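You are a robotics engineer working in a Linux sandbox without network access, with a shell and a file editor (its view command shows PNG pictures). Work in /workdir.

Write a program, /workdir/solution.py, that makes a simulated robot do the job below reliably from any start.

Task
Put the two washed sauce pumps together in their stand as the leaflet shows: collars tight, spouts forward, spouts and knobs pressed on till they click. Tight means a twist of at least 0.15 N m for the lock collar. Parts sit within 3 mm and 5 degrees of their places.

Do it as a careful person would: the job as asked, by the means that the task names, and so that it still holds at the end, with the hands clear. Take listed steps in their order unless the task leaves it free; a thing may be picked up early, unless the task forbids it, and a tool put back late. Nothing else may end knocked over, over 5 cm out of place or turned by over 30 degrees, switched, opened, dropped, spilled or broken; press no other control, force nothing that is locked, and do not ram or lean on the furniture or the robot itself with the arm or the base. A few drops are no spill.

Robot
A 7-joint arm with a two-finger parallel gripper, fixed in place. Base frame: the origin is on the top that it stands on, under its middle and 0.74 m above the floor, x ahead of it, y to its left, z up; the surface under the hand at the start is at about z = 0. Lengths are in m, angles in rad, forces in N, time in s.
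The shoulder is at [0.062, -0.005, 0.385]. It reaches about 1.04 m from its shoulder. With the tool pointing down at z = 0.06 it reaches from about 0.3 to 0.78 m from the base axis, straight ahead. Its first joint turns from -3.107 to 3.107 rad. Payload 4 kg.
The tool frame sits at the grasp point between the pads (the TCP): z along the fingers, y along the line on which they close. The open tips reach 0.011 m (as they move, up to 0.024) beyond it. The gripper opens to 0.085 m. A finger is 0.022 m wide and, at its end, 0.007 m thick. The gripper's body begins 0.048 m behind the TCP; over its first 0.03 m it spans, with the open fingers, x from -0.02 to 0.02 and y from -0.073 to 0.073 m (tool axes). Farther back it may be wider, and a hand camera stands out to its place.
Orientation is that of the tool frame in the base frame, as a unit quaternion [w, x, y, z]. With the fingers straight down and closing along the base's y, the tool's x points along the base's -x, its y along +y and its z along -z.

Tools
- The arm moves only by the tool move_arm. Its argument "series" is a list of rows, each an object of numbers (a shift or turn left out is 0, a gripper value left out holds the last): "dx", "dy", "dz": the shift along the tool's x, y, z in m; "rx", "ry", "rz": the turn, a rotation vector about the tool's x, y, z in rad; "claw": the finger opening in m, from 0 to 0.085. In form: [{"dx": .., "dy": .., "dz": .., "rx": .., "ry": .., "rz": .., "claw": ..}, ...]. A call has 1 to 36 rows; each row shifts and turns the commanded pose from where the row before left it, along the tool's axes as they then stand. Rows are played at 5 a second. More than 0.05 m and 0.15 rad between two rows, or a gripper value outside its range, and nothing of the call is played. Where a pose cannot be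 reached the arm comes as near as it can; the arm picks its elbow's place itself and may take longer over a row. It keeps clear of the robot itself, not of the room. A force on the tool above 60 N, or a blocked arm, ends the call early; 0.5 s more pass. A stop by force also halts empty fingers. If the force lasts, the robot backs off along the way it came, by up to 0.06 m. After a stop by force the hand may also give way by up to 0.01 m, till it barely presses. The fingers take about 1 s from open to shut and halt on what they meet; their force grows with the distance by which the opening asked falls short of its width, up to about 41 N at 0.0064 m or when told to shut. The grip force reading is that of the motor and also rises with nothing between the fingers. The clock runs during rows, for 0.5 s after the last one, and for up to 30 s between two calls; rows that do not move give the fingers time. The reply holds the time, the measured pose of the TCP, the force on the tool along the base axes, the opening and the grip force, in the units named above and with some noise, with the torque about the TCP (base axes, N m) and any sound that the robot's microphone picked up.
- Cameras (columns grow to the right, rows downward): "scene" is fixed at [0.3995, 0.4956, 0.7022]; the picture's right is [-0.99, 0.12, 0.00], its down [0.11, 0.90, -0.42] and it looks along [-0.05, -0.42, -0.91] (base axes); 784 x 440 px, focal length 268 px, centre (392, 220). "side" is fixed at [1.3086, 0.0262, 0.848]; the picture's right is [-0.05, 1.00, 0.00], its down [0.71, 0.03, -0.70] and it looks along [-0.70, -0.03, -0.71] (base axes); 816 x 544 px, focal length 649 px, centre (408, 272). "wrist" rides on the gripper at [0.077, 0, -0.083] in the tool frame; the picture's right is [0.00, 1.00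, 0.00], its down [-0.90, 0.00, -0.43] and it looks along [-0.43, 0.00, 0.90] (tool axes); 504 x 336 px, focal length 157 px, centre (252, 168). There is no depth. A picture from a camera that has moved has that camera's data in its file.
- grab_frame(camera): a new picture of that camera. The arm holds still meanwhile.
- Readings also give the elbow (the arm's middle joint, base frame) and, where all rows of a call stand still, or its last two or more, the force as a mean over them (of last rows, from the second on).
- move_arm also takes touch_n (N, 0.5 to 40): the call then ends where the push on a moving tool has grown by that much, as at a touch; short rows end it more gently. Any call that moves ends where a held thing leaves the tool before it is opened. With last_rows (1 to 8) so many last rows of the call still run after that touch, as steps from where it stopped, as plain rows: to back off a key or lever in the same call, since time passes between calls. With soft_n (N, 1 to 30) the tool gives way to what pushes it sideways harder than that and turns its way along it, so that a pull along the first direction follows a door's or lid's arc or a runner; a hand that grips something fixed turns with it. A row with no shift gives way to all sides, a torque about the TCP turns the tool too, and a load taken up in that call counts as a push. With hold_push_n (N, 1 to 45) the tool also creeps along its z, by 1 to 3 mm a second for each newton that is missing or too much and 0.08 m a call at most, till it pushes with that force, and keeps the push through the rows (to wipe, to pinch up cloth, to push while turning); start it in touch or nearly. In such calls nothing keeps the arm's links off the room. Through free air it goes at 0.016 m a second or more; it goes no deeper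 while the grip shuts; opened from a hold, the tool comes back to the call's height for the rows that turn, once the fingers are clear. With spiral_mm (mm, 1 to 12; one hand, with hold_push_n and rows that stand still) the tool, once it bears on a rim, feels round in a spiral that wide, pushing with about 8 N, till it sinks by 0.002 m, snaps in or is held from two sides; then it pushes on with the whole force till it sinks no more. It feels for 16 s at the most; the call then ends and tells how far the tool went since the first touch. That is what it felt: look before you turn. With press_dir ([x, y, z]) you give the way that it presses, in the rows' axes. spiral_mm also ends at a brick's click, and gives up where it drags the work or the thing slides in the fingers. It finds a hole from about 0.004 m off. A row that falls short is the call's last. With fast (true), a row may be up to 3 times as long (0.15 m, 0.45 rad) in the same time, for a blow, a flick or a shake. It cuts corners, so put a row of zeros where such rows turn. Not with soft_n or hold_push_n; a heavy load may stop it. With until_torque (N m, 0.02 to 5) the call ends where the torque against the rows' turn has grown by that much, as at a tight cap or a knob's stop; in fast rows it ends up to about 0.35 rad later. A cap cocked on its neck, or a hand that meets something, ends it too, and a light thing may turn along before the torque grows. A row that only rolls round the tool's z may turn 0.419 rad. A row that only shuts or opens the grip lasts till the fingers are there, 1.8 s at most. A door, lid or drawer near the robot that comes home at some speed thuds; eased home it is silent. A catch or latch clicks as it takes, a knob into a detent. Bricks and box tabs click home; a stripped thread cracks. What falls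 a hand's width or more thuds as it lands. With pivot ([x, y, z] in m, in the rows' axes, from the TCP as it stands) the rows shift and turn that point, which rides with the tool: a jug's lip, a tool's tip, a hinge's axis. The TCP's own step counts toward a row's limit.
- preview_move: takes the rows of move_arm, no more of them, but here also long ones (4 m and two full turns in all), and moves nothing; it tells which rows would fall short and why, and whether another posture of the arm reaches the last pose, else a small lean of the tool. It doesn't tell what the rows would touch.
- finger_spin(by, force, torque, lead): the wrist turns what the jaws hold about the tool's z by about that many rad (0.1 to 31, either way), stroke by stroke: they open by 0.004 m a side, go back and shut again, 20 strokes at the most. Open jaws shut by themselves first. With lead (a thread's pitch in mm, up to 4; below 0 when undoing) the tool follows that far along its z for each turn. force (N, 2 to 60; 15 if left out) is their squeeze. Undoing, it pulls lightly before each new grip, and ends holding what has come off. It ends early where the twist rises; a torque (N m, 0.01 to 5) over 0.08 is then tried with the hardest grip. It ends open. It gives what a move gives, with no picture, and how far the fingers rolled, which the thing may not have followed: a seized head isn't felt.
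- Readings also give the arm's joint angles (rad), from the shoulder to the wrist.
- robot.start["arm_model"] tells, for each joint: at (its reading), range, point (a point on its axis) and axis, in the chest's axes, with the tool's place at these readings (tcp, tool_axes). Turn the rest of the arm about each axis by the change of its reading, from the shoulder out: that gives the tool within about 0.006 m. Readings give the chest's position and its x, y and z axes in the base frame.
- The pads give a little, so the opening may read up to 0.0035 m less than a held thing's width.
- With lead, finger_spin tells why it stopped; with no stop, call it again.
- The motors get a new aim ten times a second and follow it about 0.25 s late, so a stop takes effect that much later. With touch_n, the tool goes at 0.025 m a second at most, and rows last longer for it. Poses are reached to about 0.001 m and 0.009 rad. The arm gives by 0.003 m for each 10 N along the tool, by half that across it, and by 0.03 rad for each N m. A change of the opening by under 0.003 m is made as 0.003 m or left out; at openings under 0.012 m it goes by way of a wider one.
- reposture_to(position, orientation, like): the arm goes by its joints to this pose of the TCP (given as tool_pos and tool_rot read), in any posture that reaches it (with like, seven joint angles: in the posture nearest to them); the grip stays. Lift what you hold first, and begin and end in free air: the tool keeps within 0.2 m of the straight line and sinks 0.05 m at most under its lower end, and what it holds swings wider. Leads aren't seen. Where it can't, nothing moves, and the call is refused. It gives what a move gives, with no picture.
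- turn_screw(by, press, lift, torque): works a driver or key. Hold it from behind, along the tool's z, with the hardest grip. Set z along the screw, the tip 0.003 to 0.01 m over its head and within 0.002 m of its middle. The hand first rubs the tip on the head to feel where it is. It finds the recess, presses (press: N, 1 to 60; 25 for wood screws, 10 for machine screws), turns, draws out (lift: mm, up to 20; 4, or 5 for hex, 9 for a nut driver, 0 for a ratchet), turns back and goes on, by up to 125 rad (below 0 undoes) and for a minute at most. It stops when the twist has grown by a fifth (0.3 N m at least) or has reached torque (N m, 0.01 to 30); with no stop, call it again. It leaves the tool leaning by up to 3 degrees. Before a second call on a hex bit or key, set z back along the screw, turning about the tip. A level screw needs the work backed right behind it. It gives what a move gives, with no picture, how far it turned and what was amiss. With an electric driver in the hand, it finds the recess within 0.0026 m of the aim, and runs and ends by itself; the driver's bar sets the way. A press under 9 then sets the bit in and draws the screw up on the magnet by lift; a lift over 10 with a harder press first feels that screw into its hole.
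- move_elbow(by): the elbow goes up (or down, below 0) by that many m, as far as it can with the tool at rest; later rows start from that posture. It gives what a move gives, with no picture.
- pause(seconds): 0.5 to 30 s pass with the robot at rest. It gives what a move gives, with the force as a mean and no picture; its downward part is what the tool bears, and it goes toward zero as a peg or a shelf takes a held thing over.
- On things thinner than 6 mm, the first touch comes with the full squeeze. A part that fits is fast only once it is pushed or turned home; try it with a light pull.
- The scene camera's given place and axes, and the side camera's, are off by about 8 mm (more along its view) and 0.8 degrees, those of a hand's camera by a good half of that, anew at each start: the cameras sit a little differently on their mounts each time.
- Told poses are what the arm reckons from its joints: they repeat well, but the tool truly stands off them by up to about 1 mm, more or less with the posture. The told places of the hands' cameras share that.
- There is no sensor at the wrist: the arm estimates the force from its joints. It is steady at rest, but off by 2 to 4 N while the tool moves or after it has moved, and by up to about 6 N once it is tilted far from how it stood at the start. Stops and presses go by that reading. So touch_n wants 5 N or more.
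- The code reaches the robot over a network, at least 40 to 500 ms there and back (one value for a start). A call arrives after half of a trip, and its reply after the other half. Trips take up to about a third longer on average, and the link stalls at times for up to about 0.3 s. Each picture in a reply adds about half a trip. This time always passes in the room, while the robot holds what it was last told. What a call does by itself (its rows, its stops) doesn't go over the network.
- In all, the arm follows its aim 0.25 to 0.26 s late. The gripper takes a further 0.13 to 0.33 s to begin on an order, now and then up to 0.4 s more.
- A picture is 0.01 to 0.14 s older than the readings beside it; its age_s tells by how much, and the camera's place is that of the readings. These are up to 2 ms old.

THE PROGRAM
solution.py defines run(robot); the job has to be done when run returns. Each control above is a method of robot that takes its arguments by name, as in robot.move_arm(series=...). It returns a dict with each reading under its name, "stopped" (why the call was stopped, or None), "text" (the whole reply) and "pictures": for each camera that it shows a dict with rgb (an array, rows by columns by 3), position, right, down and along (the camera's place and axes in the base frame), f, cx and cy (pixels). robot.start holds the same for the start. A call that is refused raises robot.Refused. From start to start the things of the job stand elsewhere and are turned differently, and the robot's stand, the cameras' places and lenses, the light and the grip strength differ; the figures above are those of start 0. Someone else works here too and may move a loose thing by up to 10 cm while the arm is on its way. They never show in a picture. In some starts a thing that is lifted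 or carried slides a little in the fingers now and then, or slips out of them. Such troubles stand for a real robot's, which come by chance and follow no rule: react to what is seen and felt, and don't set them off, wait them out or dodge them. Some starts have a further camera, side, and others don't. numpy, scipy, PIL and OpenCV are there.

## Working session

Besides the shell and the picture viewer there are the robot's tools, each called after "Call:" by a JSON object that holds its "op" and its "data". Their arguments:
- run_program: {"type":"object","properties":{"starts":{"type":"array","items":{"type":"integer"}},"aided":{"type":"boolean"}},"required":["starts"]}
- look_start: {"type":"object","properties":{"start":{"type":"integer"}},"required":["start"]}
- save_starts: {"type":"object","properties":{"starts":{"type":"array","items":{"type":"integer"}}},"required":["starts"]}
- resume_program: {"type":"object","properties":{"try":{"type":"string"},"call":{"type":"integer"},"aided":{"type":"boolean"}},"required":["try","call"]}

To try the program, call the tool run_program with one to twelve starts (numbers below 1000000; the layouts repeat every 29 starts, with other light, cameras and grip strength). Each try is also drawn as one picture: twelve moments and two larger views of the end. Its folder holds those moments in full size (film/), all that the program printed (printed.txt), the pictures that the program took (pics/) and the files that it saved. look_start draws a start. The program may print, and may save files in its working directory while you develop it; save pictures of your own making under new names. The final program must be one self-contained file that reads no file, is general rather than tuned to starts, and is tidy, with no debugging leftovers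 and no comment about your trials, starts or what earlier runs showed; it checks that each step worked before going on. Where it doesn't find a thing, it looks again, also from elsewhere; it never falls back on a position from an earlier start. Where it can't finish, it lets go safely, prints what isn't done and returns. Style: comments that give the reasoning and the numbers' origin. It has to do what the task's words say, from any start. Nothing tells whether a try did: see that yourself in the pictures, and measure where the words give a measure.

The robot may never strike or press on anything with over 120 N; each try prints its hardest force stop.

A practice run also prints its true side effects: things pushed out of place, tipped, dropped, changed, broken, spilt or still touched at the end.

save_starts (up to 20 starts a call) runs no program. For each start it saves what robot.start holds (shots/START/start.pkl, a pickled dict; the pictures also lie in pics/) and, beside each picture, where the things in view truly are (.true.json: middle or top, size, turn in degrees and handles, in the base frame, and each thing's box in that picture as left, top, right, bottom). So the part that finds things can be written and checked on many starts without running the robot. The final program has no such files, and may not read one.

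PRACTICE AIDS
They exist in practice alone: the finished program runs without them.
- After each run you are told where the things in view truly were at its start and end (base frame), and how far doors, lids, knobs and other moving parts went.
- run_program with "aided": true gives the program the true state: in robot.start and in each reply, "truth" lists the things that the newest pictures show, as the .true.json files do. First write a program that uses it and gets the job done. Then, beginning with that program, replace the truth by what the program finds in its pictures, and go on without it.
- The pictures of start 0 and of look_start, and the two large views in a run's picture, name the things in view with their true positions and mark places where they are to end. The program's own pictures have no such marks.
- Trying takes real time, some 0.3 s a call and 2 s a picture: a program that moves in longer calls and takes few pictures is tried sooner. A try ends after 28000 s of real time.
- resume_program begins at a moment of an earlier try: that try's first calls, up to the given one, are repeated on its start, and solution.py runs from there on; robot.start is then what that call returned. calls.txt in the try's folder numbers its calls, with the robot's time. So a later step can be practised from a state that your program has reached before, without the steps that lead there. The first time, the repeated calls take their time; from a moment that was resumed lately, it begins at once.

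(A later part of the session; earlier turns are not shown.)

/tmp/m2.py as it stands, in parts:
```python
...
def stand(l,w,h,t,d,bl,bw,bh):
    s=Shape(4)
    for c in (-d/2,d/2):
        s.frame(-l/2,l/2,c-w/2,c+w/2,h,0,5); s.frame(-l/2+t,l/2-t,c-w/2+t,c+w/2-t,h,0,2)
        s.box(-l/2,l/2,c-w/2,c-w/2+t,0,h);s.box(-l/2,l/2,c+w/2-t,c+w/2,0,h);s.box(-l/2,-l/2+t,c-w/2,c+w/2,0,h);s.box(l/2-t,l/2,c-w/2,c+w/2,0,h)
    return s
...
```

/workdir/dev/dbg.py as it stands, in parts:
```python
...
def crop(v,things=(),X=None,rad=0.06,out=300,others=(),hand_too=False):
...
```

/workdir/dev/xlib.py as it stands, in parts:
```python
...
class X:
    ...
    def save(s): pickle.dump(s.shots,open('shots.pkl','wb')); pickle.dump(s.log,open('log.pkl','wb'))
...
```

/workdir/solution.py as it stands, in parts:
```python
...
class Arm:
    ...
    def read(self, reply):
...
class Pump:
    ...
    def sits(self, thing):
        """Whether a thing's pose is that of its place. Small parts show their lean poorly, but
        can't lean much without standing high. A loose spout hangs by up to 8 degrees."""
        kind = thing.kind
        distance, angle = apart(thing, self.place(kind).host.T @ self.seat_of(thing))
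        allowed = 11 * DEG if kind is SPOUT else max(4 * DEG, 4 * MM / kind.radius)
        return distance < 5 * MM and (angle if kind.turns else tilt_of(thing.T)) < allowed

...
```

```bash
cd /workdir && python3 - <<'E'
doc='''"""Put two sauce pumps together in their stand.

The hand's camera first surveys the bench. Each thing is found by fitting the edges of a simple
model to several pictures. The parts then go on in the leaflet's order: jar, cover, ball, plunger,
collar, ring, knob, valve, spout. A part is measured again before it is taken, once more in the
fingers over its place, and last where it sits. Collars are turned to a set twist, and knobs and
spouts pushed till their click is heard. After trouble the hand is freed, and the step begun anew.
"""

'''
s=open('src/a_base.py').read()
if not s.startswith('"""'): open('src/a_base.py','w').write(doc+s)
E
python3 build.py final; awk 'length>120' solution.py | wc -l; python3 -m pyflakes solution.py 2>&1 | head; grep -n -i "trial\|start [0-9]\|debug\|earlier run\|open(" solution.py; cat src/g_find.py src/i_grasp.py
```

```text
0
python3.13: No module named pyflakes


# ---------------------------------------------------------------------------
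# Finding things anywhere on the table.
# ---------------------------------------------------------------------------

class Sweep:
    """Pictures laid onto level planes over a patch of the table. What lies in such a plane
    falls onto the same cells from every point of view; the rest is smeared out."""

    def __init__(self, views, frame, low, high, cell):
        self.views, self.frame, self.low, self.cell = views, frame, np.array(low), cell
        self.size = tuple(np.ceil((np.array(high) - low) / cell).astype(int))
        x, y = np.meshgrid(*(np.arange(n) * cell for n in self.size))
        self.x, self.y = (x + low[0]).astype(np.float32), (y + low[1]).astype(np.float32)
        self.layers = {}

    def _laid(self, z, source):
        """Each picture's source on the plane, with a weight that favours near, steep sight."""
        to_frame = np.array([[self.cell, 0, self.low[0]], [0, self.cell, self.low[1]],
                             [0, 0, z], [0, 0, 1]])
        for view in self.views:
            lens = np.array([[view.f, 0, view.centre[0]], [0, view.f, view.centre[1]], [0, 0, 1]])
            H = lens @ (inv(view.T) @ self.frame @ to_frame)[:3]
            eye = apply(inv(self.frame), view.T[:3, 3]).tolist()
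            rise = eye[2] - z
            weight = rise ** 4 / ((self.x - eye[0]) ** 2 + (self.y - eye[1]) ** 2 + rise ** 2) ** 3
            ahead = cv2.warpPerspective(view.clear(), H, self.size, flags=cv2.WARP_INVERSE_MAP)
            depth = (inv(view.T) @ self.frame)[2].tolist()
            weight *= ahead * (depth[0] * self.x + depth[1] * self.y + depth[2] * z + depth[3] > 0)
            yield weight, cv2.warpPerspective(source(view), H, self.size, borderMode=cv2.BORDER_REPLICATE,
                                              flags=cv2.WARP_INVERSE_MAP | cv2.INTER_LINEAR)

    def colour(self, name, z):
        total, weights = 0, 0.05
        for weight, mask in self._laid(z, lambda view: view.mask(name)):
            total, weights = total + weight * mask, weights + weight
        return total / weights

    def edges(self, level, heading):
        """Evidence of an edge in a plane (levels are 6 mm apart) along one of 12 headings."""
        if level not in self.layers:
            total, weights = 0, 0.3
            for weight, image in self._laid(level * 6 * MM, lambda view: view.image):
                gx, gy = (cv2.Sobel(image, -1, *order, ksize=1) for order in ((1, 0), (0, 1)))
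                xx, yy, xy = (cv2.transform(v, np.ones((1, 3))) for v in (gx * gx, gy * gy, gx * gy))
                # Twice the gradient's angle, so that dark on light counts like light on dark.
                # It saturates at 25 grey levels, and clutter of all headings cancels out.
                scale = weight / (xx + yy + 25 ** 2)
                total, weights = total + np.dstack([(yy - xx) * scale, -2 * xy * scale]), weights + weight
            self.layers[level] = cv2.GaussianBlur(total / weights[..., None], (0, 0), 0.6)
        if (level, heading) not in self.layers:
            twice = 2 * heading * np.pi / 12
            along = np.array([[np.cos(twice), np.sin(twice)]])
            self.layers[level, heading] = cv2.transform(self.layers[level], along)
        return self.layers[level, heading]

    def match(self, kind, T):
        """For each cell, how well the kind's edges fit with the pose T moved there."""
        eye = apply(inv(T), EZ * 5)
        P, tangent, _ = kind.edges(eye, T[2, :3])
        shown = ~kind.hides(P, eye)
        P, tangent = apply(T, P[shown]), unit(tangent[shown]) @ T[:3, :3].T
        level = np.abs(tangent[:, 2]) < 0.7
        keys = np.c_[P[:, :2] / self.cell, P[:, 2] / (6 * MM),
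                     np.arctan2(tangent[:, 1], tangent[:, 0]) * 12 / np.pi][level].round().astype(int)
        keys = keys[::max(1, len(keys) // 70)]
        total = np.zeros(self.size[::-1], np.float32)
        for x, y, z, heading in keys:
            there = np.s_[max(y, 0):min(y, 0) or None, max(x, 0):min(x, 0) or None]
            here = np.s_[max(-y, 0):min(-y, 0) or None, max(-x, 0):min(-x, 0) or None]
            total[here] += self.edges(max(z, 0), heading % 12)[there]
        return total / len(keys)

    def place(self, row, column):
        return self.frame @ flat(self.x[row, column], self.y[row, column])

    def best(self, kind, T, headings, count=1, bonus=0.0):
        """Scores and poses of the best matches, with the pose T turned to any of these headings.
        bonus is added to each cell's score."""
        score, which = np.full(self.size[::-1], -9.0), np.zeros(self.size[::-1])
        for heading in headings:
            match = self.match(kind, flat(0, 0, 0, heading) @ T) + bonus
            which[match > score] = heading
            score = np.maximum(score, match)
        rows, columns = np.nonzero(score == cv2.dilate(score, np.ones((7, 7))))
        cells = sorted(zip(rows, columns), key=lambda cell: -score[cell])[:count]
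        return [(score[cell], self.place(*cell) @ flat(0, 0, 0, which[cell]) @ T) for cell in cells]

    def covers(self, point):
        cell = (apply(inv(self.frame), point)[:2] - self.low) / self.cell
        return (cell > 0).all() and (cell < self.size).all()

    def only_near(self, x, y, radius):
        return np.where(np.hypot(self.x - x, self.y - y) < radius, 0, -5)


def resting(kind, down, ground=0.0):
    """The kind lying with that side down, its middle over the origin."""
    R = between(down, -EZ) if down[2] < 0.99 else rot(np.pi * EX)
    middle = R @ kind.middle
    return pose((-middle[0], -middle[1], ground - (kind.points @ R[2]).min()), R)


# The mats' middles in the frame of the stand (x forward). They may lie some cm off these.
MAT_PLACES = {PARTS_MAT: (0.0, 0.245), JAR_MAT: (0.0, -0.235)}


def find_bench(views):
    """The stand's frame, roughly, from the two green mats at its sides; and the share of the
    less visible mat that shows."""
    sweep = Sweep(views, np.eye(4), (-0.6, -1.1), (1.2, 1.1), 0.01)
    green = (sweep.colour('green', MAT_TOP) > 0.2).astype(np.float32)
    x, y = np.meshgrid(*[np.arange(-45, 46) * 0.01] * 2)
    best = (-1, None, 0)
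    for yaw in np.arange(0, 360, 5) * DEG:
        ahead, left = np.cos(yaw) * x + np.sin(yaw) * y, np.cos(yaw) * y - np.sin(yaw) * x
        shares = []
        for place in MAT_PLACES.values():
            mat = (np.abs(ahead - place[0]) < MAT_HALF[0]) & (np.abs(left - place[1]) < MAT_HALF[1])
            shares.append(cv2.filter2D(green, -1, (mat / mat.sum()).astype(np.float32),
                                       borderType=cv2.BORDER_CONSTANT))
        # The stand faces the table's front, and so away from the robot.
        score = (shares[0] + shares[1]) * (np.cos(yaw) * sweep.x + np.sin(yaw) * sweep.y > 0)
        cell = np.unravel_index(score.argmax(), score.shape)
        if score[cell] > best[0]:
            best = (score[cell], sweep.place(*cell) @ flat(0, 0, 0, yaw), min(s[cell] for s in shares))
    return best[1:]


def find_fixtures(views, frame, mount):
    """The stand, the two mats and the leaflet. The camera's mount is fitted along with them."""
    sweep = Sweep(views, frame, (-0.5, -0.5), (0.25, 0.5), 4 * MM)
    headings = np.arange(-12, 12.1, 1.5) * DEG
    fixtures = [Thing(kind, sweep.best(kind, np.eye(4), headings, 1, sweep.only_near(*at, 0.09))[0][1], views)
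                for kind, at in {STAND: (0, 0), **MAT_PLACES}.items()]
    calibrate(mount, fixtures, fixtures, (8, 6, 5, 4, 4, 3, 3, 2, 2, 2, 1.5, 1.5))
    # The leaflet stands behind the stand and leans back by 31 degrees. Its foot can be mistaken
    # for other lines, so each guess is checked by all four edges in the board's own plane.
    sweep = Sweep(views, fixtures[0].T, (-0.55, -0.45), (0, 0.45), 4 * MM)
    behind, leaning = sweep.only_near(-0.24, 0, 0.16), up(6 * MM) @ turn(EY, 59 * DEG)
    guesses = [guess for heading in headings for guess in sweep.best(LEAFLET, leaning, [heading], 3, behind)]
    boards = []
    for _, T in sorted(guesses, key=lambda guess: -guess[0])[:30]:
        plane = Sweep(views, T, (-0.32, -0.36), (0.02, 0.36), 4 * MM)
        boards += plane.best(LEAFLET, np.eye(4), [0], 1, np.where(np.abs(plane.x) < 5 * MM, 0, -5))
    boards = [Thing(LEAFLET, T, views) for _, T in sorted(boards, key=lambda board: -board[0])[:6]]
    for board in boards:
        fit(board, views, fixtures, spread(20, 2, 1, 3), (6, 6) + COARSE)
    return fixtures + [max(boards, key=lambda board: support(board, views, fixtures)[0])]


def find_blue_mat(views, stand):
    """The nearest thing of the job next door, in a list; an empty one if it isn't there."""
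    sweep = Sweep(views, stand.T, (-0.45, -0.75), (0.1, -0.35), 4 * MM)
    blue = cv2.blur(sweep.colour('blue', MAT_TOP), (60, 30))
    mat = Thing(BLUE_MAT, sweep.best(BLUE_MAT, np.eye(4), np.arange(-9, 10, 1.5) * DEG, 1, 2 * blue)[0][1])
    fit(mat, views, [], spread(5, 0.1, 0.1, 2), COARSE)
    return [mat] * (paint(mat, views, [], 'blue') > 0.25)


def ground_under(P, things, margin=0.0):
    """The height of the table under points, or of a mat if they are that far within its edge."""
    height = np.zeros(np.shape(P)[:-1])
    for mat in things:
        if mat.kind in MAT_PLACES:
            height[(np.abs(apply(inv(mat.T), P)[..., :2]) < MAT_HALF - margin).all(-1)] = MAT_TOP
    return height


def float_of(thing, others):
    """How far a thing is above the table and the mats; below 0 if it reaches into them."""
    P = apply(thing.T, thing.kind.points)
    return (P[:, 2] - ground_under(P, others, 2.5 * MM)).min()


def distance_between(a, b):
    return b.kind.distance(apply(inv(b.T) @ a.T, a.kind.points)).min()


def overlap(a, b):
    """How deep two things reach into each other; below 0 if they are apart."""
    span = norm(a.middle - b.middle)
    if span > a.kind.radius + b.kind.radius + 0.01:
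        return -0.01
    # Two that lie in the same place have no face within the other.
    return max(-distance_between(a, b), -distance_between(b, a), min(a.kind.radius, b.kind.radius) * 0.7 - span)


def belief(thing, views, others):
    """How well pictures bear out a thing, by its edges and by its colour (0 to 1)."""
    edges, share = support(thing, views, others)
    edges *= min(2 * share, 1)
    if thing.kind is RING and tilt_of(thing.T) > 60 * DEG:
        # Any two lines, such as those of a shadow, may pass for the ends of a lying ring.
        edges = min(edges, 2 * flank_support(thing, views, others))
    if thing.kind.colour is None:
        # Steel and white plastic mirror a little of a mat, but are never mostly green.
        return edges * min(2 - 2 * paint(thing, views, others, 'green'), 1)
    return np.sqrt(edges * max(paint(thing, views, others, thing.kind.colour), 0))


def believed(kind):
    """The least rating that counts. A part that is there gets 0.45 to 0.85, and a chance fit on
    other things seldom over 0.4. For the steel parts, with their faint outlines, both are lower."""
    return 0.36 if kind in (COVER, PLUNGER, SPOUT) else 0.41


def turned(kind, T, R):
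    """A pose after a rotation, in the base's axes, about the kind's middle."""
    middle = apply(T, kind.middle)
    return pose(middle, R) @ pose(-middle) @ T


def nearest_rest(thing, rests):
    """Of these directions in a thing's frame, the one that points down most; in the base's axes."""
    return thing.T[:3, :3] @ max(rests, key=lambda rest: -thing.T[2, :3] @ rest)


def square_up(thing):
    """Give a round thing the spin in which its y axis is level. A ring has no top or bottom."""
    if thing.kind is BALL:
        thing.T = pose(thing.middle - BALL.middle)
    if thing.kind is RING and thing.T[2, 2] < 0:
        thing.T = turned(RING, thing.T, rot(np.pi * thing.T[:3, 0]))
    if thing.kind.turns == 0:
        thing.T = thing.T @ turn(EZ, np.arctan2(-thing.T[2, 1], -thing.T[2, 0]))


def lay_down(thing, others):
    """Let a thing sink and tip, in small steps, until it rests on the table and the mats."""
    for _ in range(5):
        P, centre = apply(thing.T, thing.kind.points), apply(thing.T, thing.kind.weight)
        rates = np.c_[np.ones(len(P)), np.cross(P - centre, EZ)[:, :2]]
        rise, *tip = linprog((1, 0, 0), -rates, P[:, 2] - ground_under(P, others, 2 * MM),
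                             bounds=[(None, None)] + [(-5 * DEG, 5 * DEG)] * 2).x
        thing.T = pose(centre + rise * EZ, rot((*tip, 0))) @ pose(-centre) @ thing.T
        if norm(tip) < DEG:
            return


def refine(thing, views, others):
    """Fit a loose thing, and give the belief in it. A small or thin one shows its height and lean
    only roughly; they are known from the way it rests, unless it clearly leans on something."""
    kind, planar = thing.kind, spread(6, 0.1, 0.1, 10)
    square_up(thing)
    level = Thing(kind, thing.T)
    fit(thing, views, others, spread(6, 4, 8, 10), COARSE)
    rating, thing.level = belief(thing, views, others), False
    if kind.radius < 30 * MM:
        level.T = turned(kind, level.T, between(nearest_rest(level, kind.rests + kind.falls), -EZ))
        P = apply(level.T, kind.points)
        ground = ground_under([thing.middle], others)[0] if P[:, 2].min() < 0.05 else PLATE_TOP
        level.T[2, 3] += ground - P[:, 2].min()
        fit(level, views, others, planar, COARSE)
    elif kind is SPOUT and tilt_of(level.T) > 60 * DEG and level.middle[2] < 0.05:
        for _ in range(2):
            lay_down(level, others)
            fit(level, views, others, planar, COARSE)
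    elif kind is SPOUT:
        fit(level, views, others, spread(1.5, 1, 1, 5), COARSE)
    else:
        level = None
    if level and float_of(level, others) > -1.5 * MM and belief(level, views, others) > rating - 0.05:
        thing.T, thing.level, rating = level.T, True, max(rating, belief(level, views, others))
    square_up(thing)
    return rating


def swivelled(kind, seat, views, others):
    """The pose on a seat that the pictures bear out best; a spout may point any way there."""
    if kind is not SPOUT or tilt_of(seat) > 10 * DEG:
        return seat
    things = [Thing(kind, seat @ turn(EZ, angle * DEG)) for angle in range(0, 360, 10)]
    for thing in things:
        fit(thing, views, others, spread(1, 0.7, 0.5, 6), (4, 2))
    best = max(things, key=lambda thing: belief(thing, views, others))
    fit(best, views, others, spread(1, 0.7, 0.5, 6))
    return best.T


def rate(kind, poses, views, others, rests):
    """Fit a thing from each of these poses, and from the twins of the best. Gives those that are
    upright or near one of the rests, with their ratings, the best first. A pose that only a fall brings
    about needs more proof."""
    def rated(T):
        thing = Thing(kind, T, views)
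        rating = refine(thing, views, others)
< truncated lines 291-391 >
... dataclasses.replace(self, offset=self.offset @ motion, **changes)


def likenesses(kind):
    """The turns of a part, in its own frame, that change nothing."""
    return [turn(EZ, angle) for angle in SPINS[::24 // (kind.turns or 24)]]


def apart(thing, T):
    """How far a thing's middle is from where a pose would put it, and by what angle it is off."""
    return (norm(thing.middle - apply(T, thing.kind.middle)),
            min(gap(T @ like, thing.T)[1] for like in likenesses(thing.kind)))


def alike(kind, T):
    """All poses that a part may be taken to have: a ball has no axis, and a ring no top."""
    poses = [T @ like for like in likenesses(kind)]
    if kind is BALL:
        poses += [turned(kind, P, rot(lean * DEG * P[:3, 1])) for P in poses for lean in (-40, -20, 20, 40)]
    if kind is RING and tilt_of(T) > 60 * DEG:
        poses += [turned(kind, P, rot(np.pi * P[:3, 0])) for P in poses]
    return np.array(poses)


def backed(T, by):
    return T @ up(-by)


class Grips:
    """All ways to hold a kind: tool poses in its frame, their holds, and what speaks against each.
    For a cramped spot they are tried in finer steps, and out to the very edge of the pads."""

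    def __init__(self, kind, cramped):
        self.kind, self.fitting, rows = kind, {}, []
        pitches = np.arange(0, 360, 5) * DEG if cramped else SPINS
        for hold in kind.holds:
            a, b, width, closing, cost = hold
            axis, length, tip = unit(b - a), norm(b - a), tip_reach(width)
            if closing is None:
                sides = [rot(axis * spin) @ EY for spin in (SPINS if kind.turns else SPINS[:1])]
            else:
                sides = [closing, -closing]
            # What is thin and lies low has to be pinched by a corner of the pads: the steps are finer.
            thin = 5 * MM < width < 25 * MM and kind is not PLUNGER
            asides = (0, -4, 4, -6, 6, -8, 8) if thin else (0, -7, 7)
            depths = np.arange(-3, 13, 1.5) if thin else (-6, -3, 0, 3, 5, 7, 10, 14)
            # Rubber still holds a round thing a millimetre short of its widest place.
            brink = 3.5 * MM * (cramped and thin and closing is None)
            asides += (-10, 10, -11.5, 11.5) * bool(brink)
            for pitch, aside, deep in itertools.product(pitches, asides, depths):
                # The hold's line in the plane of the pads, which are 22 mm wide and 37 mm long.
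                middle = np.array([aside * MM, 0, tip - deep * MM])
                line = middle + np.outer(np.linspace(-0.5, 0.5, 21) * length, rot(-pitch * EY) @ -EZ)
                line = line[(np.abs(line[:, 0]) < 11 * MM + brink) & (line[:, 2] < tip + brink)
                            & (line[:, 2] > tip - 37 * MM)]
                contact = length * len(line) / 21
                if contact < min(5 * MM, 0.99 * length):
                    continue
                margin = min(11 * MM - abs(line[:, 0].mean()), tip - line[:, 2].mean())
                if margin + brink < 2.4 * MM:
                    continue
                against = (cost + 2.5 * max(1 - contact / min(length, 14 * MM), 0)
                           + 2.5 * max(1 - margin / (6 * MM), 0) + 0.03 * abs(aside))
                for y in sides:
                    R = np.array([np.cross(y, -axis), y, -axis]).T @ rot(pitch * EY)
                    rows.append((pose((a + b) / 2 - R @ middle, R), hold, against))
        self.T, self.cost = np.array([row[0] for row in rows]), np.array([row[2] for row in rows])
        self.holds = [row[1] for row in rows]
        self.width = np.array([hold[2] for hold in self.holds])
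        self.firm = np.array([hold is kind.holds[0] for hold in self.holds])

    def room(self, k, gap, back=0.0):
        """How far the part is from the hand, opened by gap on each side and backed off."""
        if (k, gap, back) not in self.fitting:
            P = apply(inv(backed(self.T[k], back)), self.kind.points)
            self.fitting[k, gap, back] = hand(round((self.width[k] + 2 * gap) / MM)).distance(P).min()
        return self.fitting[k, gap, back]


grips_of = functools.lru_cache(maxsize=None)(Grips)


# Balls that lie within the hand (x, y, z, radius): a quick way to rule out most poses.
HAND_CORE = np.array([(0, 0, -139, 47), (0, 0, -258, 58), (0, 0, -67, 23), (0, 46, -67, 23), (0, -46, -67, 23),
                      (85, 0, -95, 16), (60, 29, -150, 20), (60, -29, -150, 20), (-45, 0, -95, 15)]) * MM


def awkwardness(tools, width, rise, obstacles):
    """What speaks against tool poses that have to be reached from that much higher up."""
    lean = 1 + tools[..., 2, 2]
    # The fingers' lowest corner has to stay above the table; at 80 degrees of lean the hand does not.
    low = (tools[..., 2, 3] + tools[..., 2, 2] * tip_reach(width) - np.abs(tools[..., 2, 0]) * 11 * MM
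           - np.abs(tools[..., 2, 1]) * (width / 2 + 10 * MM))
    low -= ground_under(tools[..., :3, 3] + tools[..., :3, 2] * tip_reach(width)[:, None], obstacles.things)
    cost = np.where((low < MM) | (lean > 0.85), np.inf, 6 * lean)
    there = tools[np.isfinite(cost)]
    raised, back = there.copy(), there.copy()
    raised[:, 2, 3] += rise
    back[:, :3, 3] -= BACK_OFF * there[:, :3, 2]
    cost[np.isfinite(cost)] += np.max([strain(T) for T in (there, raised, back)], 0)
    for *centre, radius in HAND_CORE:
        P = tools[np.isfinite(cost)][:, :3] @ (*centre, 1)
        hit = np.minimum(P[:, 2], obstacles.from_wall(P)) < radius
        hit |= np.isfinite(obstacles.tree.query(P, distance_upper_bound=radius)[0])
        cost[np.isfinite(cost)] += np.where(hit, np.inf, 0)
    return cost


def place_costs(grips, place, obstacles, usable=True):
    """What speaks against each grip at a place."""
    usable = usable & (grips.firm | (not place.firm))
    cost = np.full(len(grips.T), np.inf)
    cost[usable] = place.onward + awkwardness(shifted(place.T, EZ * place.slack) @ grips.T[usable],
                                              grips.width[usable], place.entry + HOVER, obstacles)
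    return cost


def free_gap(grips, k, tool, obstacles, gaps, rise=0.0):
    """The widest of these gaps beside a part with which the hand is free at a pose and on its
    way to or from there; None if there is none."""
    width = grips.width[k]

    def free(T, opening, needed):
        return obstacles.hand_room(T, opening, enough=needed + MM) >= needed

    if not all(free(shifted(tool, EZ * h), width, 1.2 * MM) for h in np.arange(0, rise + MM, 15 * MM)):
        return None
    for gap in gaps:
        gap = min(gap, (0.085 - width) / 2)
        if free(tool, width + gap, 1.2 * MM) and all(
                free(backed(tool, back), width + 2 * gap, (1.2 + 50 * back) * MM)
                and grips.room(k, gap, back) > min(gap - MM, 2 * MM) for back in np.arange(4) * BACK_OFF / 3):
            return gap
    return None


PICK_GAPS, RELEASE_GAPS = (11 * MM, 7 * MM, 4 * MM), (6 * MM, 3 * MM)


@dataclasses.dataclass
class Plan:
    """One grip that takes a part from where it lies to a place."""

    cost: float
    hold: tuple
    part: np.ndarray    # the pose that the part is taken to have
    tool: np.ndarray    # the tool's pose on it
    opening: float      # of the fingers, as they come in
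    release: float      # and as they leave
    wish: Place         # the place as it was asked for
    place: Place        # the same, turned as suits the grip


def plans(room, thing, wishes, lift=LIFT, start=None, along=None):
    """Ways to lift a thing and bring it to any of these places in one grip, the easiest first.
    start is a pose to reckon from instead of its present one, along a thing that goes with it."""
    kind, grips, obstacles = thing.kind, grips_of(thing.kind, thing.cramped), room.obstacles(thing, along)
    parts = alike(kind, thing.T if start is None else start)
    places = [wish.after(like) for wish in wishes for like in likenesses(kind)]
    if not places:
        return
    # All else being equal, the hand should have to turn but little from where it is.
    pick_cost = np.array([awkwardness(tools, grips.width, lift, obstacles)
                          + 0.1 * (3 - np.sum(tools[:, :3, :3] * room.arm.T[:3, :3], (1, 2)))
                          for tools in (part @ grips.T for part in parts)])
    place_cost = np.array([place_costs(grips, place, obstacles, np.isfinite(pick_cost.min(0))) for place in places])
    for place, cost in zip(places, place_cost):
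        # The camera should see the host, with no tall neighbour in between.
        if place.play:
            mouth = apply(place.T, EZ * (place.entry + 2 * MM))
            eyes = (place.T @ grips.T[np.isfinite(cost)])[:, :3] @ (*LENS, 1) + EZ * (place.entry + HOVER)
            for other in room.others(thing, place.host, place.guide):
                if other.mounted and norm(other.middle - mouth) < 0.15:
                    back = inv(other.T)
                    cost[np.isfinite(cost)] += 1.5 * other.kind.hides(apply(back, eyes), apply(back, mouth), 0)
    pick_order, place_order = pick_cost.argsort(0), place_cost.argsort(0)
    near_pick = obstacles.around(parts[0, :3, 3], 0.52)

    @functools.lru_cache(maxsize=None)
    def pick_gap(k, i):
        return free_gap(grips, k, parts[i] @ grips.T[k], near_pick, PICK_GAPS, lift)

    @functools.lru_cache(maxsize=None)
    def release_gap(k, j):
        tool = shifted(places[j].T, EZ * places[j].slack) @ grips.T[k]
        return free_gap(grips, k, tool, obstacles, RELEASE_GAPS, places[j].entry + HOVER)

    def enter(k, a, b):
        if a < len(parts) and b < len(places):
            cost = grips.cost[k] + pick_cost[pick_order[a, k], k] + place_cost[place_order[b, k], k]
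            if np.isfinite(cost):
                heapq.heappush(queue, (cost, k, a, b, False))

    # The costly checks are made only for the most promising grip at a time.
    queue = []
    for k in range(len(grips.T)):
        enter(k, 0, 0)
    for _ in range(12000):
        if not queue:
            return
        cost, k, a, b, checked = heapq.heappop(queue)
        i, j = pick_order[a, k], place_order[b, k]
        if checked:
            openings = grips.width[k] + 2 * np.array([pick_gap(k, i), release_gap(k, j)])
            pick, over = (T @ grips.T[k] for T in (parts[i], shifted(places[j].T, EZ * (places[j].entry + HOVER))))
            if not lift or route(to_chart(shifted(pick, EZ * lift)), over, obstacles, grips.width[k],
                                 (kind, inv(grips.T[k]))):
                yield Plan(cost, grips.holds[k], parts[i], pick, *openings,
                           wishes[j * len(wishes) // len(places)], places[j])
            enter(k, a + 1, b)
        elif grips.room(k, 0.6 * MM) < 0:
            continue
        elif pick_gap(k, i) is None:
            enter(k, a + 1, b)
        elif release_gap(k, j) is None:
            enter(k, a, b + 1)
        else:
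            narrow = max(PICK_GAPS[0] - pick_gap(k, i), 0) + max(RELEASE_GAPS[0] - release_gap(k, j), 0)
            heapq.heappush(queue, (cost + 0.2 * narrow / MM, k, a, b, True))


# Setting a part down and taking it anew costs as much as a rather awkward grip.
REGRIP = 5


def leading_to(room, thing, rests, goals):
    """Those of the rests from which one grip seems to take a thing to any of the goals, each
    with the cost of that."""
    kind, grips, obstacles = thing.kind, grips_of(thing.kind, thing.cramped), room.obstacles(thing)
    ahead = np.min([place_costs(grips, goal.after(like), obstacles) + grips.cost
                    for goal in goals for like in likenesses(kind)], 0, initial=np.inf)
    usable = np.isfinite(ahead)
    for rest in rests if usable.any() else ():
        tools = alike(kind, rest.T)[:, None] @ grips.T[usable]
        cost = awkwardness(tools, grips.width[usable], LIFT, obstacles) + ahead[usable]
        if np.isfinite(cost).any():
            yield dataclasses.replace(rest, onward=rest.onward + REGRIP + cost.min(), goals=goals)


def sure_plans(room, thing, places):
    """A few plans for each of the places, but for a rest only if the way on is really free.
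    Nothing is gained by setting a thing down much as it lies already."""
    places = [place for place in places
              if not place.goals or np.any(np.array(apart(thing, place.T)) > (0.04, 14 * DEG))]
    for _ in range(14):
        some = list(itertools.islice(plans(room, thing, places), 3))
        if not some:
            return
        wish = some[0].wish
        places.remove(wish)
        if not wish.goals or next(plans(room, thing, wish.goals, start=wish.T), None):
            yield from (plan for plan in some if plan.wish is wish)


def open_places(room, thing, down):
    """Where a thing may be set down for a new grip: the roomiest spot on each mat, and a roomy
    one on the bare table that is in easy reach."""
    kind, others, stand = thing.kind, room.others(thing), room.of(STAND)[0]
    rest = resting(kind, np.array(down, float))
    wide = norm(apply(rest, kind.points)[:, :2]).max()
    headings = SPINS[:1] if kind.turns == 0 and abs(down[2]) > 0.99 else SPINS[::2]
    points = np.vstack([apply(t.T, t.kind.points) for t in others])
    places = []
    for host in [t for t in others if t.kind in MAT_PLACES] + [stand]:
        # In steps of 20 mm; on the table they end well short of its front edge and of other jobs.
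        xs, ys, z = (range(-9, 9), range(-22, 24), 0.0) if host is stand else (range(-4, 6), range(-3, 4), MAT_TOP)
        spots = np.array([(0.02 * x, 0.02 * y, z) for x in xs for y in ys])
        world = apply(host.T, spots)[:, :2]
        clear = cKDTree(points[points[:, 2] > z + 2 * MM, :2]).query(world)[0] - wide
        best = np.argmax(np.minimum(clear, 0.05) - 0.15 * np.abs(norm(world) - 0.48) if host is stand else clear)
        places += [Place(host, flat(*spots[best], heading) @ rest, slack=2 * MM * (kind.radius < 30 * MM),
                         onward=float(host is stand)) for heading in headings if clear[best] > 8 * MM]
    return places


def peg_places(room):
    """A spout can't stand; it waits on one of the mat's pegs, which are 13 mm high."""
    mat = room.of(PARTS_MAT)[0]
    return [Place(mat, flat(x * MM, y * MM, MAT_TOP, heading), 13 * MM, 0.9 * MM, 2.5 * MM)
            for x, y in SPOUT_PEGS for heading in SPINS]


def vacant(room, thing, places):
    """Those of the places where the thing would be clear of all but its host."""
    return [place for place in places
            if all(overlap(Thing(thing.kind, place.T), other) < -3 * MM
                   for other in room.others(thing, place.host) if not (other.kind is VALVE and other.mounted))]


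def all_rests(room, thing):
    """Everywhere that a thing can wait, in any way that it can lie."""
    rests = [rest for down in thing.kind.rests + thing.kind.falls for rest in open_places(room, thing, down)]
    return rests + (vacant(room, thing, peg_places(room)) if thing.kind is SPOUT else [])
```

Call:
{"op": "run_program", "data": {"starts": [1000,1001,1002,1003,1004,1005,1006,1007]}}

```text
start 1000: the program ran to its end; ended at 1552 s after 987 calls; force stops 0; side effects: none; picture: runs/040_start1000/film.png
truly, at the start (base frame, m): sauce jar middle [0.482, -0.688, 0.062], turned 26.0 degrees; pump cover middle [0.174, -0.771, 0.029], turned 79.0 degrees; valve ball middle [0.524, -0.388, 0.009], turned -149.0 degrees; pump plunger middle [0.24, -0.173, 0.077], turned -90.0 degrees; portion ring middle [0.419, 0.101, 0.008], turned 134.0 degrees; outlet valve middle [0.265, -0.215, 0.011], turned 8.0 degrees; sauce jar middle [0.483, -0.47, 0.06], turned 3.0 degrees; pump cover middle [0.207, -0.418, 0.055], turned 171.0 degrees; valve ball middle [0.213, -0.233, 0.009], turned 76.0 degrees; pump plunger middle [0.24, -0.114, 0.077], turned -90.0 degrees; portion ring middle [0.222, -0.3, 0.008], turned 72.0 degrees; outlet valve middle [0.514, -0.084, 0.011], turned -47.0 degrees; lock collar middle [0.4, -0.093, 0.017], turned -90.0 degrees; ketchup knob middle [0.4, -0.02, 0.021], turned -90.0 degrees; sauce spout middle [0.46, -0.302, 0.013], turned 14.0 degrees; lock collar middle [0.338, -0.065, 0.017], turned -86.0 degrees
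truly, at the end (base frame, m): sauce jar middle [0.335, -0.291, 0.062], turned 90.0 degrees; pump cover middle [0.335, -0.291, 0.081], turned 90.0 degrees; valve ball middle [0.317, -0.289, 0.041], turned 134.0 degrees; pump plunger middle [0.316, -0.388, 0.123], turned 44.0 degrees; portion ring middle [0.317, -0.291, 0.149], turned 58.0 degrees; outlet valve middle [0.367, -0.388, 0.131], turned -164.0 degrees; sauce jar middle [0.334, -0.388, 0.062], turned 90.0 degrees; pump cover middle [0.334, -0.388, 0.081], turned 90.0 degrees; valve ball middle [0.316, -0.388, 0.041], turned -86.0 degrees; pump plunger middle [0.317, -0.291, 0.123], turned 126.0 degrees; portion ring middle [0.316, -0.388, 0.149], turned 138.0 degrees; outlet valve middle [0.369, -0.29, 0.131], turned -114.0 degrees; lock collar middle [0.316, -0.388, 0.132], turned 128.0 degrees; ketchup knob middle [0.316, -0.388, 0.195], turned 136.0 degrees; sauce spout middle [0.391, -0.388, 0.152], turned 90.0 degrees; lock collar middle [0.317, -0.29, 0.132], turned -19.0 degrees
Both pumps are assembled.

start 1001: the program ran to its end; ended at 1467 s after 1079 calls; force stops 0; side effects: none; picture: runs/040_start1001/film.png
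truly, at the start (base frame, m): sauce jar middle [0.892, -0.163, 0.062], turned 41.0 degrees; pump cover middle [0.814, -0.386, 0.029], turned 134.0 degrees; valve ball middle [0.417, -0.018, 0.009], turned -82.0 degrees; pump plunger middle [0.363, 0.048, 0.077], turned -45.0 degrees; portion ring middle [0.665, 0.032, 0.008], turned -163.0 degrees; outlet valve middle [0.338, 0.017, 0.019], turned -28.0 degrees; sauce jar middle [0.75, -0.043, 0.062], turned 149.0 degrees; pump cover middle [0.653, -0.206, 0.063], turned 134.0 degrees; valve ball middle [0.15, 0.228, 0.009], turned -173.0 degrees; pump plunger middle [0.321, 0.089, 0.077], turned -45.0 degrees; portion ring middle [0.595, 0.187, 0.008], turned -10.0 degrees; outlet valve middle [0.654, 0.1, 0.011], turned 3.0 degrees; lock collar middle [0.419, 0.217, 0.017], turned -45.0 degrees; ketchup knob middle [0.368, 0.269, 0.021], turned -45.0 degrees; sauce spout middle [0.284, 0.133, 0.04], turned 135.0 degrees; lock collar middle [0.38, 0.144, 0.017], turned 31.0 degrees
truly, at the end (base frame, m): sauce jar middle [0.514, 0.032, 0.062], turned 135.0 degrees; pump cover middle [0.513, 0.032, 0.081], turned 135.0 degrees; valve ball middle [0.572, -0.051, 0.041], turned 142.0 degrees; pump plunger middle [0.571, -0.051, 0.123], turned -79.0 degrees; portion ring middle [0.571, -0.051, 0.149], turned -16.0 degrees; outlet valve middle [0.536, 0.055, 0.131], turned -43.0 degrees; sauce jar middle [0.583, -0.037, 0.062], turned 135.0 degrees; pump cover middle [0.584, -0.038, 0.081], turned 135.0 degrees; valve ball middle [0.501, 0.021, 0.041], turned -28.0 degrees; pump plunger middle [0.5, 0.019, 0.123], turned 134.0 degrees; portion ring middle [0.5, 0.02, 0.149], turned -37.0 degrees; outlet valve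 middle [0.608, -0.015, 0.131], turned -77.0 degrees; lock collar middle [0.501, 0.02, 0.132], turned 100.0 degrees; ketchup knob middle [0.571, -0.051, 0.195], turned -106.0 degrees; sauce spout middle [0.624, 0.002, 0.152], turned 135.0 degrees; lock collar middle [0.571, -0.051, 0.132], turned -73.0 degrees
Trying again, as the part slipped out of the fingers.
Trying again, as the spout is not forward and clicked on.
Both pumps are assembled.

start 1002: the program ran to its end; ended at 2174 s after 1247 calls; force stops 0; side effects: none; picture: runs/040_start1002/film.png
truly, at the start (base frame, m): sauce jar middle [0.888, -0.145, 0.062], turned -25.0 degrees; pump cover middle [0.896, -0.268, 0.055], turned -43.0 degrees; valve ball middle [0.22, 0.207, 0.009], turned 94.0 degrees; pump plunger middle [0.363, 0.048, 0.077], turned -45.0 degrees; portion ring middle [0.301, 0.338, 0.008], turned 83.0 degrees; outlet valve middle [0.57, 0.23, 0.007], turned 133.0 degrees; sauce jar middle [0.646, 0.119, 0.054], turned 43.0 degrees; pump cover middle [0.679, -0.448, 0.025], turned 78.0 degrees; valve ball middle [0.292, 0.172, 0.017], turned -76.0 degrees; pump plunger middle [0.321, 0.089, 0.077], turned -45.0 degrees; portion ring middle [0.384, -0.084, 0.008], turned 38.0 degrees; outlet valve middle [0.181, 0.234, 0.011], turned 131.0 degrees; lock collar middle [0.419, 0.217, 0.017], turned -45.0 degrees; ketchup knob middle [0.368, 0.269, 0.021], turned -45.0 degrees; sauce spout middle [0.458, -0.044, 0.013], turned -111.0 degrees; lock collar middle [0.364, 0.171, 0.017], turned -45.0 degrees
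truly, at the end (base frame, m): sauce jar middle [0.514, 0.03, 0.062], turned -45.0 degrees; pump cover middle [0.582, -0.039, 0.081], turned 135.0 degrees; valve ball middle [0.499, 0.017, 0.041], turned -50.0 degrees; pump plunger middle [0.569, -0.052, 0.123], turned -88.0 degrees; portion ring middle [0.501, 0.016, 0.149], turned 48.0 degrees; outlet valve middle [0.606, -0.016, 0.131], turned 130.0 degrees; sauce jar middle [0.582, -0.038, 0.062], turned 135.0 degrees; pump cover middle [0.513, 0.029, 0.081], turned 135.0 degrees; valve ball middle [0.57, -0.051, 0.041], turned -102.0 degrees; pump plunger middle [0.501, 0.016, 0.123], turned 100.0 degrees; portion ring middle [0.569, -0.052, 0.149], turned 41.0 degrees; outlet valve middle [0.536, 0.052, 0.131], turned -176.0 degrees; lock collar middle [0.5, 0.017, 0.132], turned 135.0 degrees; ketchup knob middle [0.569, -0.052, 0.195], turned -113.0 degrees; sauce spout middle [0.623, 0.001, 0.152], turned 136.0 degrees; lock collar middle [0.57, -0.052, 0.132], turned 165.0 degrees
Trying again, as the part slipped out of the fingers.
Both pumps are assembled.

start 1003: the program ran to its end; ended at 1406 s after 1012 calls; force stops 0; side effects: none; picture: runs/040_start1003/film.png
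truly, at the start (base frame, m): sauce jar middle [0.781, -0.12, 0.062], turned 155.0 degrees; pump cover middle [0.706, -0.419, 0.055], turned -45.0 degrees; valve ball middle [0.25, 0.371, 0.009], turned -150.0 degrees; pump plunger middle [0.363, 0.048, 0.077], turned -45.0 degrees; portion ring middle [0.597, 0.121, 0.008], turned -137.0 degrees; outlet valve middle [0.501, 0.287, 0.007], turned -45.0 degrees; sauce jar middle [0.91, -0.208, 0.054], turned 131.0 degrees; pump cover middle [0.612, -0.143, 0.063], turned 138.0 degrees; valve ball middle [0.614, 0.161, 0.009], turned -139.0 degrees; pump plunger middle [0.321, 0.089, 0.077], turned -45.0 degrees; portion ring middle [0.548, 0.255, 0.012], turned 138.0 degrees; outlet valve middle [0.565, 0.166, 0.011], turned 76.0 degrees; lock collar middle [0.419, 0.217, 0.017], turned -45.0 degrees; ketchup knob middle [0.348, 0.249, 0.021], turned -33.0 degrees; sauce spout middle [0.193, -0.005, 0.013], turned -144.0 degrees; lock collar middle [0.369, 0.157, 0.017], turned -126.0 degrees
truly, at the end (base frame, m): sauce jar middle [0.583, -0.037, 0.062], turned 135.0 degrees; pump cover middle [0.515, 0.032, 0.081], turned 135.0 degrees; valve ball middle [0.504, 0.019, 0.041], turned 120.0 degrees; pump plunger middle [0.571, -0.051, 0.123], turned -82.0 degrees; portion ring middle [0.571, -0.051, 0.149], turned 101.0 degrees; outlet valve middle [0.539, 0.055, 0.131], turned 19.0 degrees; sauce jar middle [0.515, 0.031, 0.062], turned 135.0 degrees; pump cover middle [0.584, -0.038, 0.081], turned 135.0 degrees; valve ball middle [0.572, -0.051, 0.041], turned -95.0 degrees; pump plunger middle [0.503, 0.019, 0.123], turned 129.0 degrees; portion ring middle [0.503, 0.019, 0.149], turned -59.0 degrees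; outlet valve middle [0.606, -0.015, 0.132], turned 35.0 degrees; lock collar middle [0.502, 0.019, 0.132], turned 108.0 degrees; ketchup knob middle [0.571, -0.051, 0.195], turned -126.0 degrees; sauce spout middle [0.624, 0.002, 0.152], turned 135.0 degrees; lock collar middle [0.571, -0.051, 0.132], turned 108.0 degrees
Trying again, as the hand met something on its way in.
Both pumps are assembled.

start 1004: the program ran to its end; ended at 1406 s after 898 calls; force stops 0; side effects: none; picture: runs/040_start1004/film.png
truly, at the start (base frame, m): sauce jar middle [0.821, -0.36, 0.059], turned -104.0 degrees; pump cover middle [0.552, -0.375, 0.055], turned 130.0 degrees; valve ball middle [0.53, 0.229, 0.017], turned 70.0 degrees; pump plunger middle [0.398, 0.012, 0.077], turned -45.0 degrees; portion ring middle [0.654, 0.029, 0.008], turned -127.0 degrees; outlet valve middle [0.753, -0.011, 0.011], turned -155.0 degrees; sauce jar middle [0.876, -0.068, 0.059], turned -131.0 degrees; pump cover middle [0.675, -0.222, 0.063], turned 135.0 degrees; valve ball middle [0.646, 0.093, 0.009], turned 20.0 degrees; pump plunger middle [0.356, 0.054, 0.077], turned -45.0 degrees; portion ring middle [0.583, 0.113, 0.008], turned -72.0 degrees; outlet valve middle [0.266, 0.178, 0.007], turned 45.0 degrees; lock collar middle [0.455, 0.182, 0.017], turned -45.0 degrees; ketchup knob middle [0.403, 0.234, 0.021], turned -45.0 degrees; sauce spout middle [0.32, 0.098, 0.04], turned 135.0 degrees; lock collar middle [0.399, 0.135, 0.017], turned -45.0 degrees
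truly, at the end (base frame, m): sauce jar middle [0.551, -0.005, 0.062], turned -45.0 degrees; pump cover middle [0.551, -0.004, 0.081], turned 136.0 degrees; valve ball middle [0.54, -0.017, 0.041], turned -95.0 degrees; pump plunger middle [0.607, -0.086, 0.123], turned -55.0 degrees; portion ring middle [0.607, -0.086, 0.149], turned 59.0 degrees; outlet valve middle [0.643, -0.05, 0.131], turned 129.0 degrees; sauce jar middle [0.619, -0.073, 0.062], turned -45.0 degrees; pump cover middle [0.62, -0.073, 0.081], turned 135.0 degrees; valve ball middle [0.608, -0.085, 0.041], turned 94.0 degrees; pump plunger middle [0.538, -0.017, 0.123], turned 109.0 degrees; portion ring middle [0.539, -0.017, 0.149], turned -133.0 degrees; outlet valve middle [0.574, 0.019, 0.131], turned 93.0 degrees; lock collar middle [0.539, -0.017, 0.132], turned 77.0 degrees; ketchup knob middle [0.607, -0.086, 0.195], turned -161.0 degrees; sauce spout middle [0.66, -0.033, 0.152], turned 134.0 degrees; lock collar middle [0.607, -0.085, 0.132], turned 133.0 degrees
Both pumps are assembled.

start 1005: the program ran to its end; ended at 1615 s after 995 calls; force stops 0; side effects: none; picture: runs/040_start1005/film.png
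truly, at the start (base frame, m): sauce jar middle [0.886, -0.085, 0.054], turned -139.0 degrees; pump cover middle [0.866, -0.259, 0.055], turned -45.0 degrees; valve ball middle [0.419, -0.086, 0.009], turned -31.0 degrees; pump plunger middle [0.363, 0.048, 0.077], turned -45.0 degrees; portion ring middle [0.295, 0.398, 0.008], turned 91.0 degrees; outlet valve middle [0.699, 0.085, 0.011], turned 179.0 degrees; sauce jar middle [0.617, 0.142, 0.054], turned 75.0 degrees; pump cover middle [0.684, -0.094, 0.063], turned -22.0 degrees; valve ball middle [0.573, 0.257, 0.009], turned -81.0 degrees; pump plunger middle [0.321, 0.089, 0.077], turned -45.0 degrees; portion ring middle [0.393, -0.016, 0.008], turned -72.0 degrees; outlet valve middle [0.334, 0.353, 0.011], turned -104.0 degrees; lock collar middle [0.419, 0.217, 0.017], turned -45.0 degrees; ketchup knob middle [0.368, 0.269, 0.021], turned -45.0 degrees; sauce spout middle [0.284, 0.133, 0.04], turned 135.0 degrees; lock collar middle [0.364, 0.171, 0.017], turned -45.0 degrees
truly, at the end (base frame, m): sauce jar middle [0.515, 0.031, 0.062], turned -45.0 degrees; pump cover middle [0.515, 0.032, 0.081], turned 136.0 degrees; valve ball middle [0.571, -0.051, 0.041], turned -94.0 degrees; pump plunger middle [0.571, -0.051, 0.123], turned -68.0 degrees; portion ring middle [0.503, 0.019, 0.149], turned -97.0 degrees; outlet valve middle [0.607, -0.015, 0.131], turned 131.0 degrees; sauce jar middle [0.583, -0.037, 0.062], turned 135.0 degrees; pump cover middle [0.584, -0.038, 0.081], turned 135.0 degrees; valve ball middle [0.503, 0.019, 0.041], turned 24.0 degrees; pump plunger middle [0.503, 0.019, 0.123], turned 112.0 degrees; portion ring middle [0.571, -0.051, 0.149], turned -71.0 degrees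; outlet valve middle [0.538, 0.055, 0.131], turned -167.0 degrees; lock collar middle [0.503, 0.019, 0.132], turned 137.0 degrees; ketchup knob middle [0.571, -0.051, 0.195], turned -108.0 degrees; sauce spout middle [0.624, 0.002, 0.152], turned 135.0 degrees; lock collar middle [0.571, -0.051, 0.132], turned 56.0 degrees
Trying again, as the part slipped out of the fingers.
Trying again, as the part slipped out of the fingers.
Both pumps are assembled.

start 1006: the program ran to its end; ended at 1376 s after 948 calls; force stops 0; side effects: none; picture: runs/040_start1006/film.png
truly, at the start (base frame, m): sauce jar middle [0.753, 0.076, 0.054], turned -130.0 degrees; pump cover middle [0.811, -0.238, 0.055], turned 149.0 degrees; valve ball middle [0.577, 0.235, 0.009], turned 156.0 degrees; pump plunger middle [0.327, 0.083, 0.077], turned -45.0 degrees; portion ring middle [0.611, 0.074, 0.008], turned -134.0 degrees; outlet valve middle [0.433, 0.206, 0.019], turned -39.0 degrees; sauce jar middle [0.708, -0.005, 0.062], turned -136.0 degrees; pump cover middle [0.603, -0.222, 0.063], turned -137.0 degrees; valve ball middle [0.631, 0.167, 0.009], turned 19.0 degrees; pump plunger middle [0.286, 0.125, 0.077], turned -45.0 degrees; portion ring middle [0.4, 0.344, 0.016], turned 54.0 degrees; outlet valve middle [0.182, 0.317, 0.011], turned 9.0 degrees; lock collar middle [0.384, 0.253, 0.017], turned -45.0 degrees; ketchup knob middle [0.332, 0.304, 0.021], turned -45.0 degrees; sauce spout middle [0.212, 0.112, 0.014], turned -106.0 degrees; lock collar middle [0.329, 0.206, 0.017], turned -45.0 degrees
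truly, at the end (base frame, m): sauce jar middle [0.479, 0.067, 0.062], turned -45.0 degrees; pump cover middle [0.479, 0.068, 0.081], turned 136.0 degrees; valve ball middle [0.466, 0.054, 0.041], turned -127.0 degrees; pump plunger middle [0.535, -0.015, 0.123], turned -73.0 degrees; portion ring middle [0.535, -0.014, 0.149], turned 112.0 degrees; outlet valve middle [0.571, 0.022, 0.131], turned -145.0 degrees; sauce jar middle [0.548, -0.002, 0.062], turned -45.0 degrees; pump cover middle [0.548, -0.002, 0.081], turned 135.0 degrees; valve ball middle [0.535, -0.016, 0.041], turned 8.0 degrees; pump plunger middle [0.467, 0.055, 0.123], turned 124.0 degrees; portion ring middle [0.467, 0.055, 0.149], turned -66.0 degrees; outlet valve middle [0.502, 0.091, 0.131], turned 86.0 degrees; lock collar middle [0.467, 0.055, 0.132], turned 138.0 degrees; ketchup knob middle [0.535, -0.015, 0.195], turned -110.0 degrees; sauce spout middle [0.588, 0.038, 0.152], turned 135.0 degrees; lock collar middle [0.535, -0.014, 0.132], turned 48.0 degrees
Both pumps are assembled.

start 1007: the program ran to its end; ended at 1612 s after 1085 calls; force stops 0; side effects: none; picture: runs/040_start1007/film.png
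truly, at the start (base frame, m): sauce jar middle [0.795, -0.249, 0.06], turned 63.0 degrees; pump cover middle [0.656, -0.414, 0.028], turned -86.0 degrees; valve ball middle [0.317, -0.075, 0.009], turned -88.0 degrees; pump plunger middle [0.287, 0.039, 0.077], turned -45.0 degrees; portion ring middle [0.358, -0.046, 0.008], turned 175.0 degrees; outlet valve middle [0.202, 0.255, 0.007], turned -137.0 degrees; sauce jar middle [0.633, 0.056, 0.054], turned -5.0 degrees; pump cover middle [0.57, -0.197, 0.063], turned 133.0 degrees; valve ball middle [0.455, 0.266, 0.009], turned 20.0 degrees; pump plunger middle [0.245, 0.081, 0.077], turned -45.0 degrees; portion ring middle [0.152, 0.098, 0.012], turned -129.0 degrees; outlet valve middle [0.48, 0.204, 0.019], turned -33.0 degrees; lock collar middle [0.344, 0.208, 0.017], turned -45.0 degrees; ketchup knob middle [0.292, 0.26, 0.021], turned -45.0 degrees; sauce spout middle [0.192, 0.388, 0.013], turned -160.0 degrees; lock collar middle [0.322, 0.136, 0.017], turned 125.0 degrees
truly, at the end (base frame, m): sauce jar middle [0.444, 0.031, 0.062], turned 135.0 degrees; pump cover middle [0.444, 0.032, 0.081], turned 136.0 degrees; valve ball middle [0.499, -0.049, 0.041], turned 166.0 degrees; pump plunger middle [0.5, -0.05, 0.123], turned -115.0 degrees; portion ring middle [0.5, -0.05, 0.149], turned -179.0 degrees; outlet valve middle [0.468, 0.055, 0.131], turned 34.0 degrees; sauce jar middle [0.513, -0.037, 0.062], turned -45.0 degrees; pump cover middle [0.512, -0.037, 0.081], turned 135.0 degrees; valve ball middle [0.432, 0.018, 0.041], turned 7.0 degrees; pump plunger middle [0.432, 0.019, 0.123], turned 64.0 degrees; portion ring middle [0.432, 0.019, 0.149], turned -74.0 degrees; outlet valve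 middle [0.536, -0.015, 0.131], turned -144.0 degrees; lock collar middle [0.432, 0.019, 0.132], turned 137.0 degrees; ketchup knob middle [0.5, -0.05, 0.195], turned 40.0 degrees; sauce spout middle [0.553, 0.003, 0.152], turned 135.0 degrees; lock collar middle [0.499, -0.05, 0.132], turned 32.0 degrees
Trying again, as the arm's joints would run into their stops.
Both pumps are assembled.
```

```bash
cd /workdir && ls runs | tail -8 && cmp solution.py runs/040_start1000/solution.py && echo same
python3 - <<'E'
from PIL import Image
ims=[Image.open(f'/workdir/runs/040_start{s}/film.png').crop((660,600,1260,1000)) for s in range(1000,1008)]
W=Image.new('RGB',(600*3,400*3))
for i,im in enumerate(ims): W.paste(im,(600*(i%3),400*(i//3)))
W.save('/tmp/ends.png')
E
```

```text
040_start1000
040_start1001
040_start1002
040_start1003
040_start1004
040_start1005
040_start1006
040_start1007
same
```

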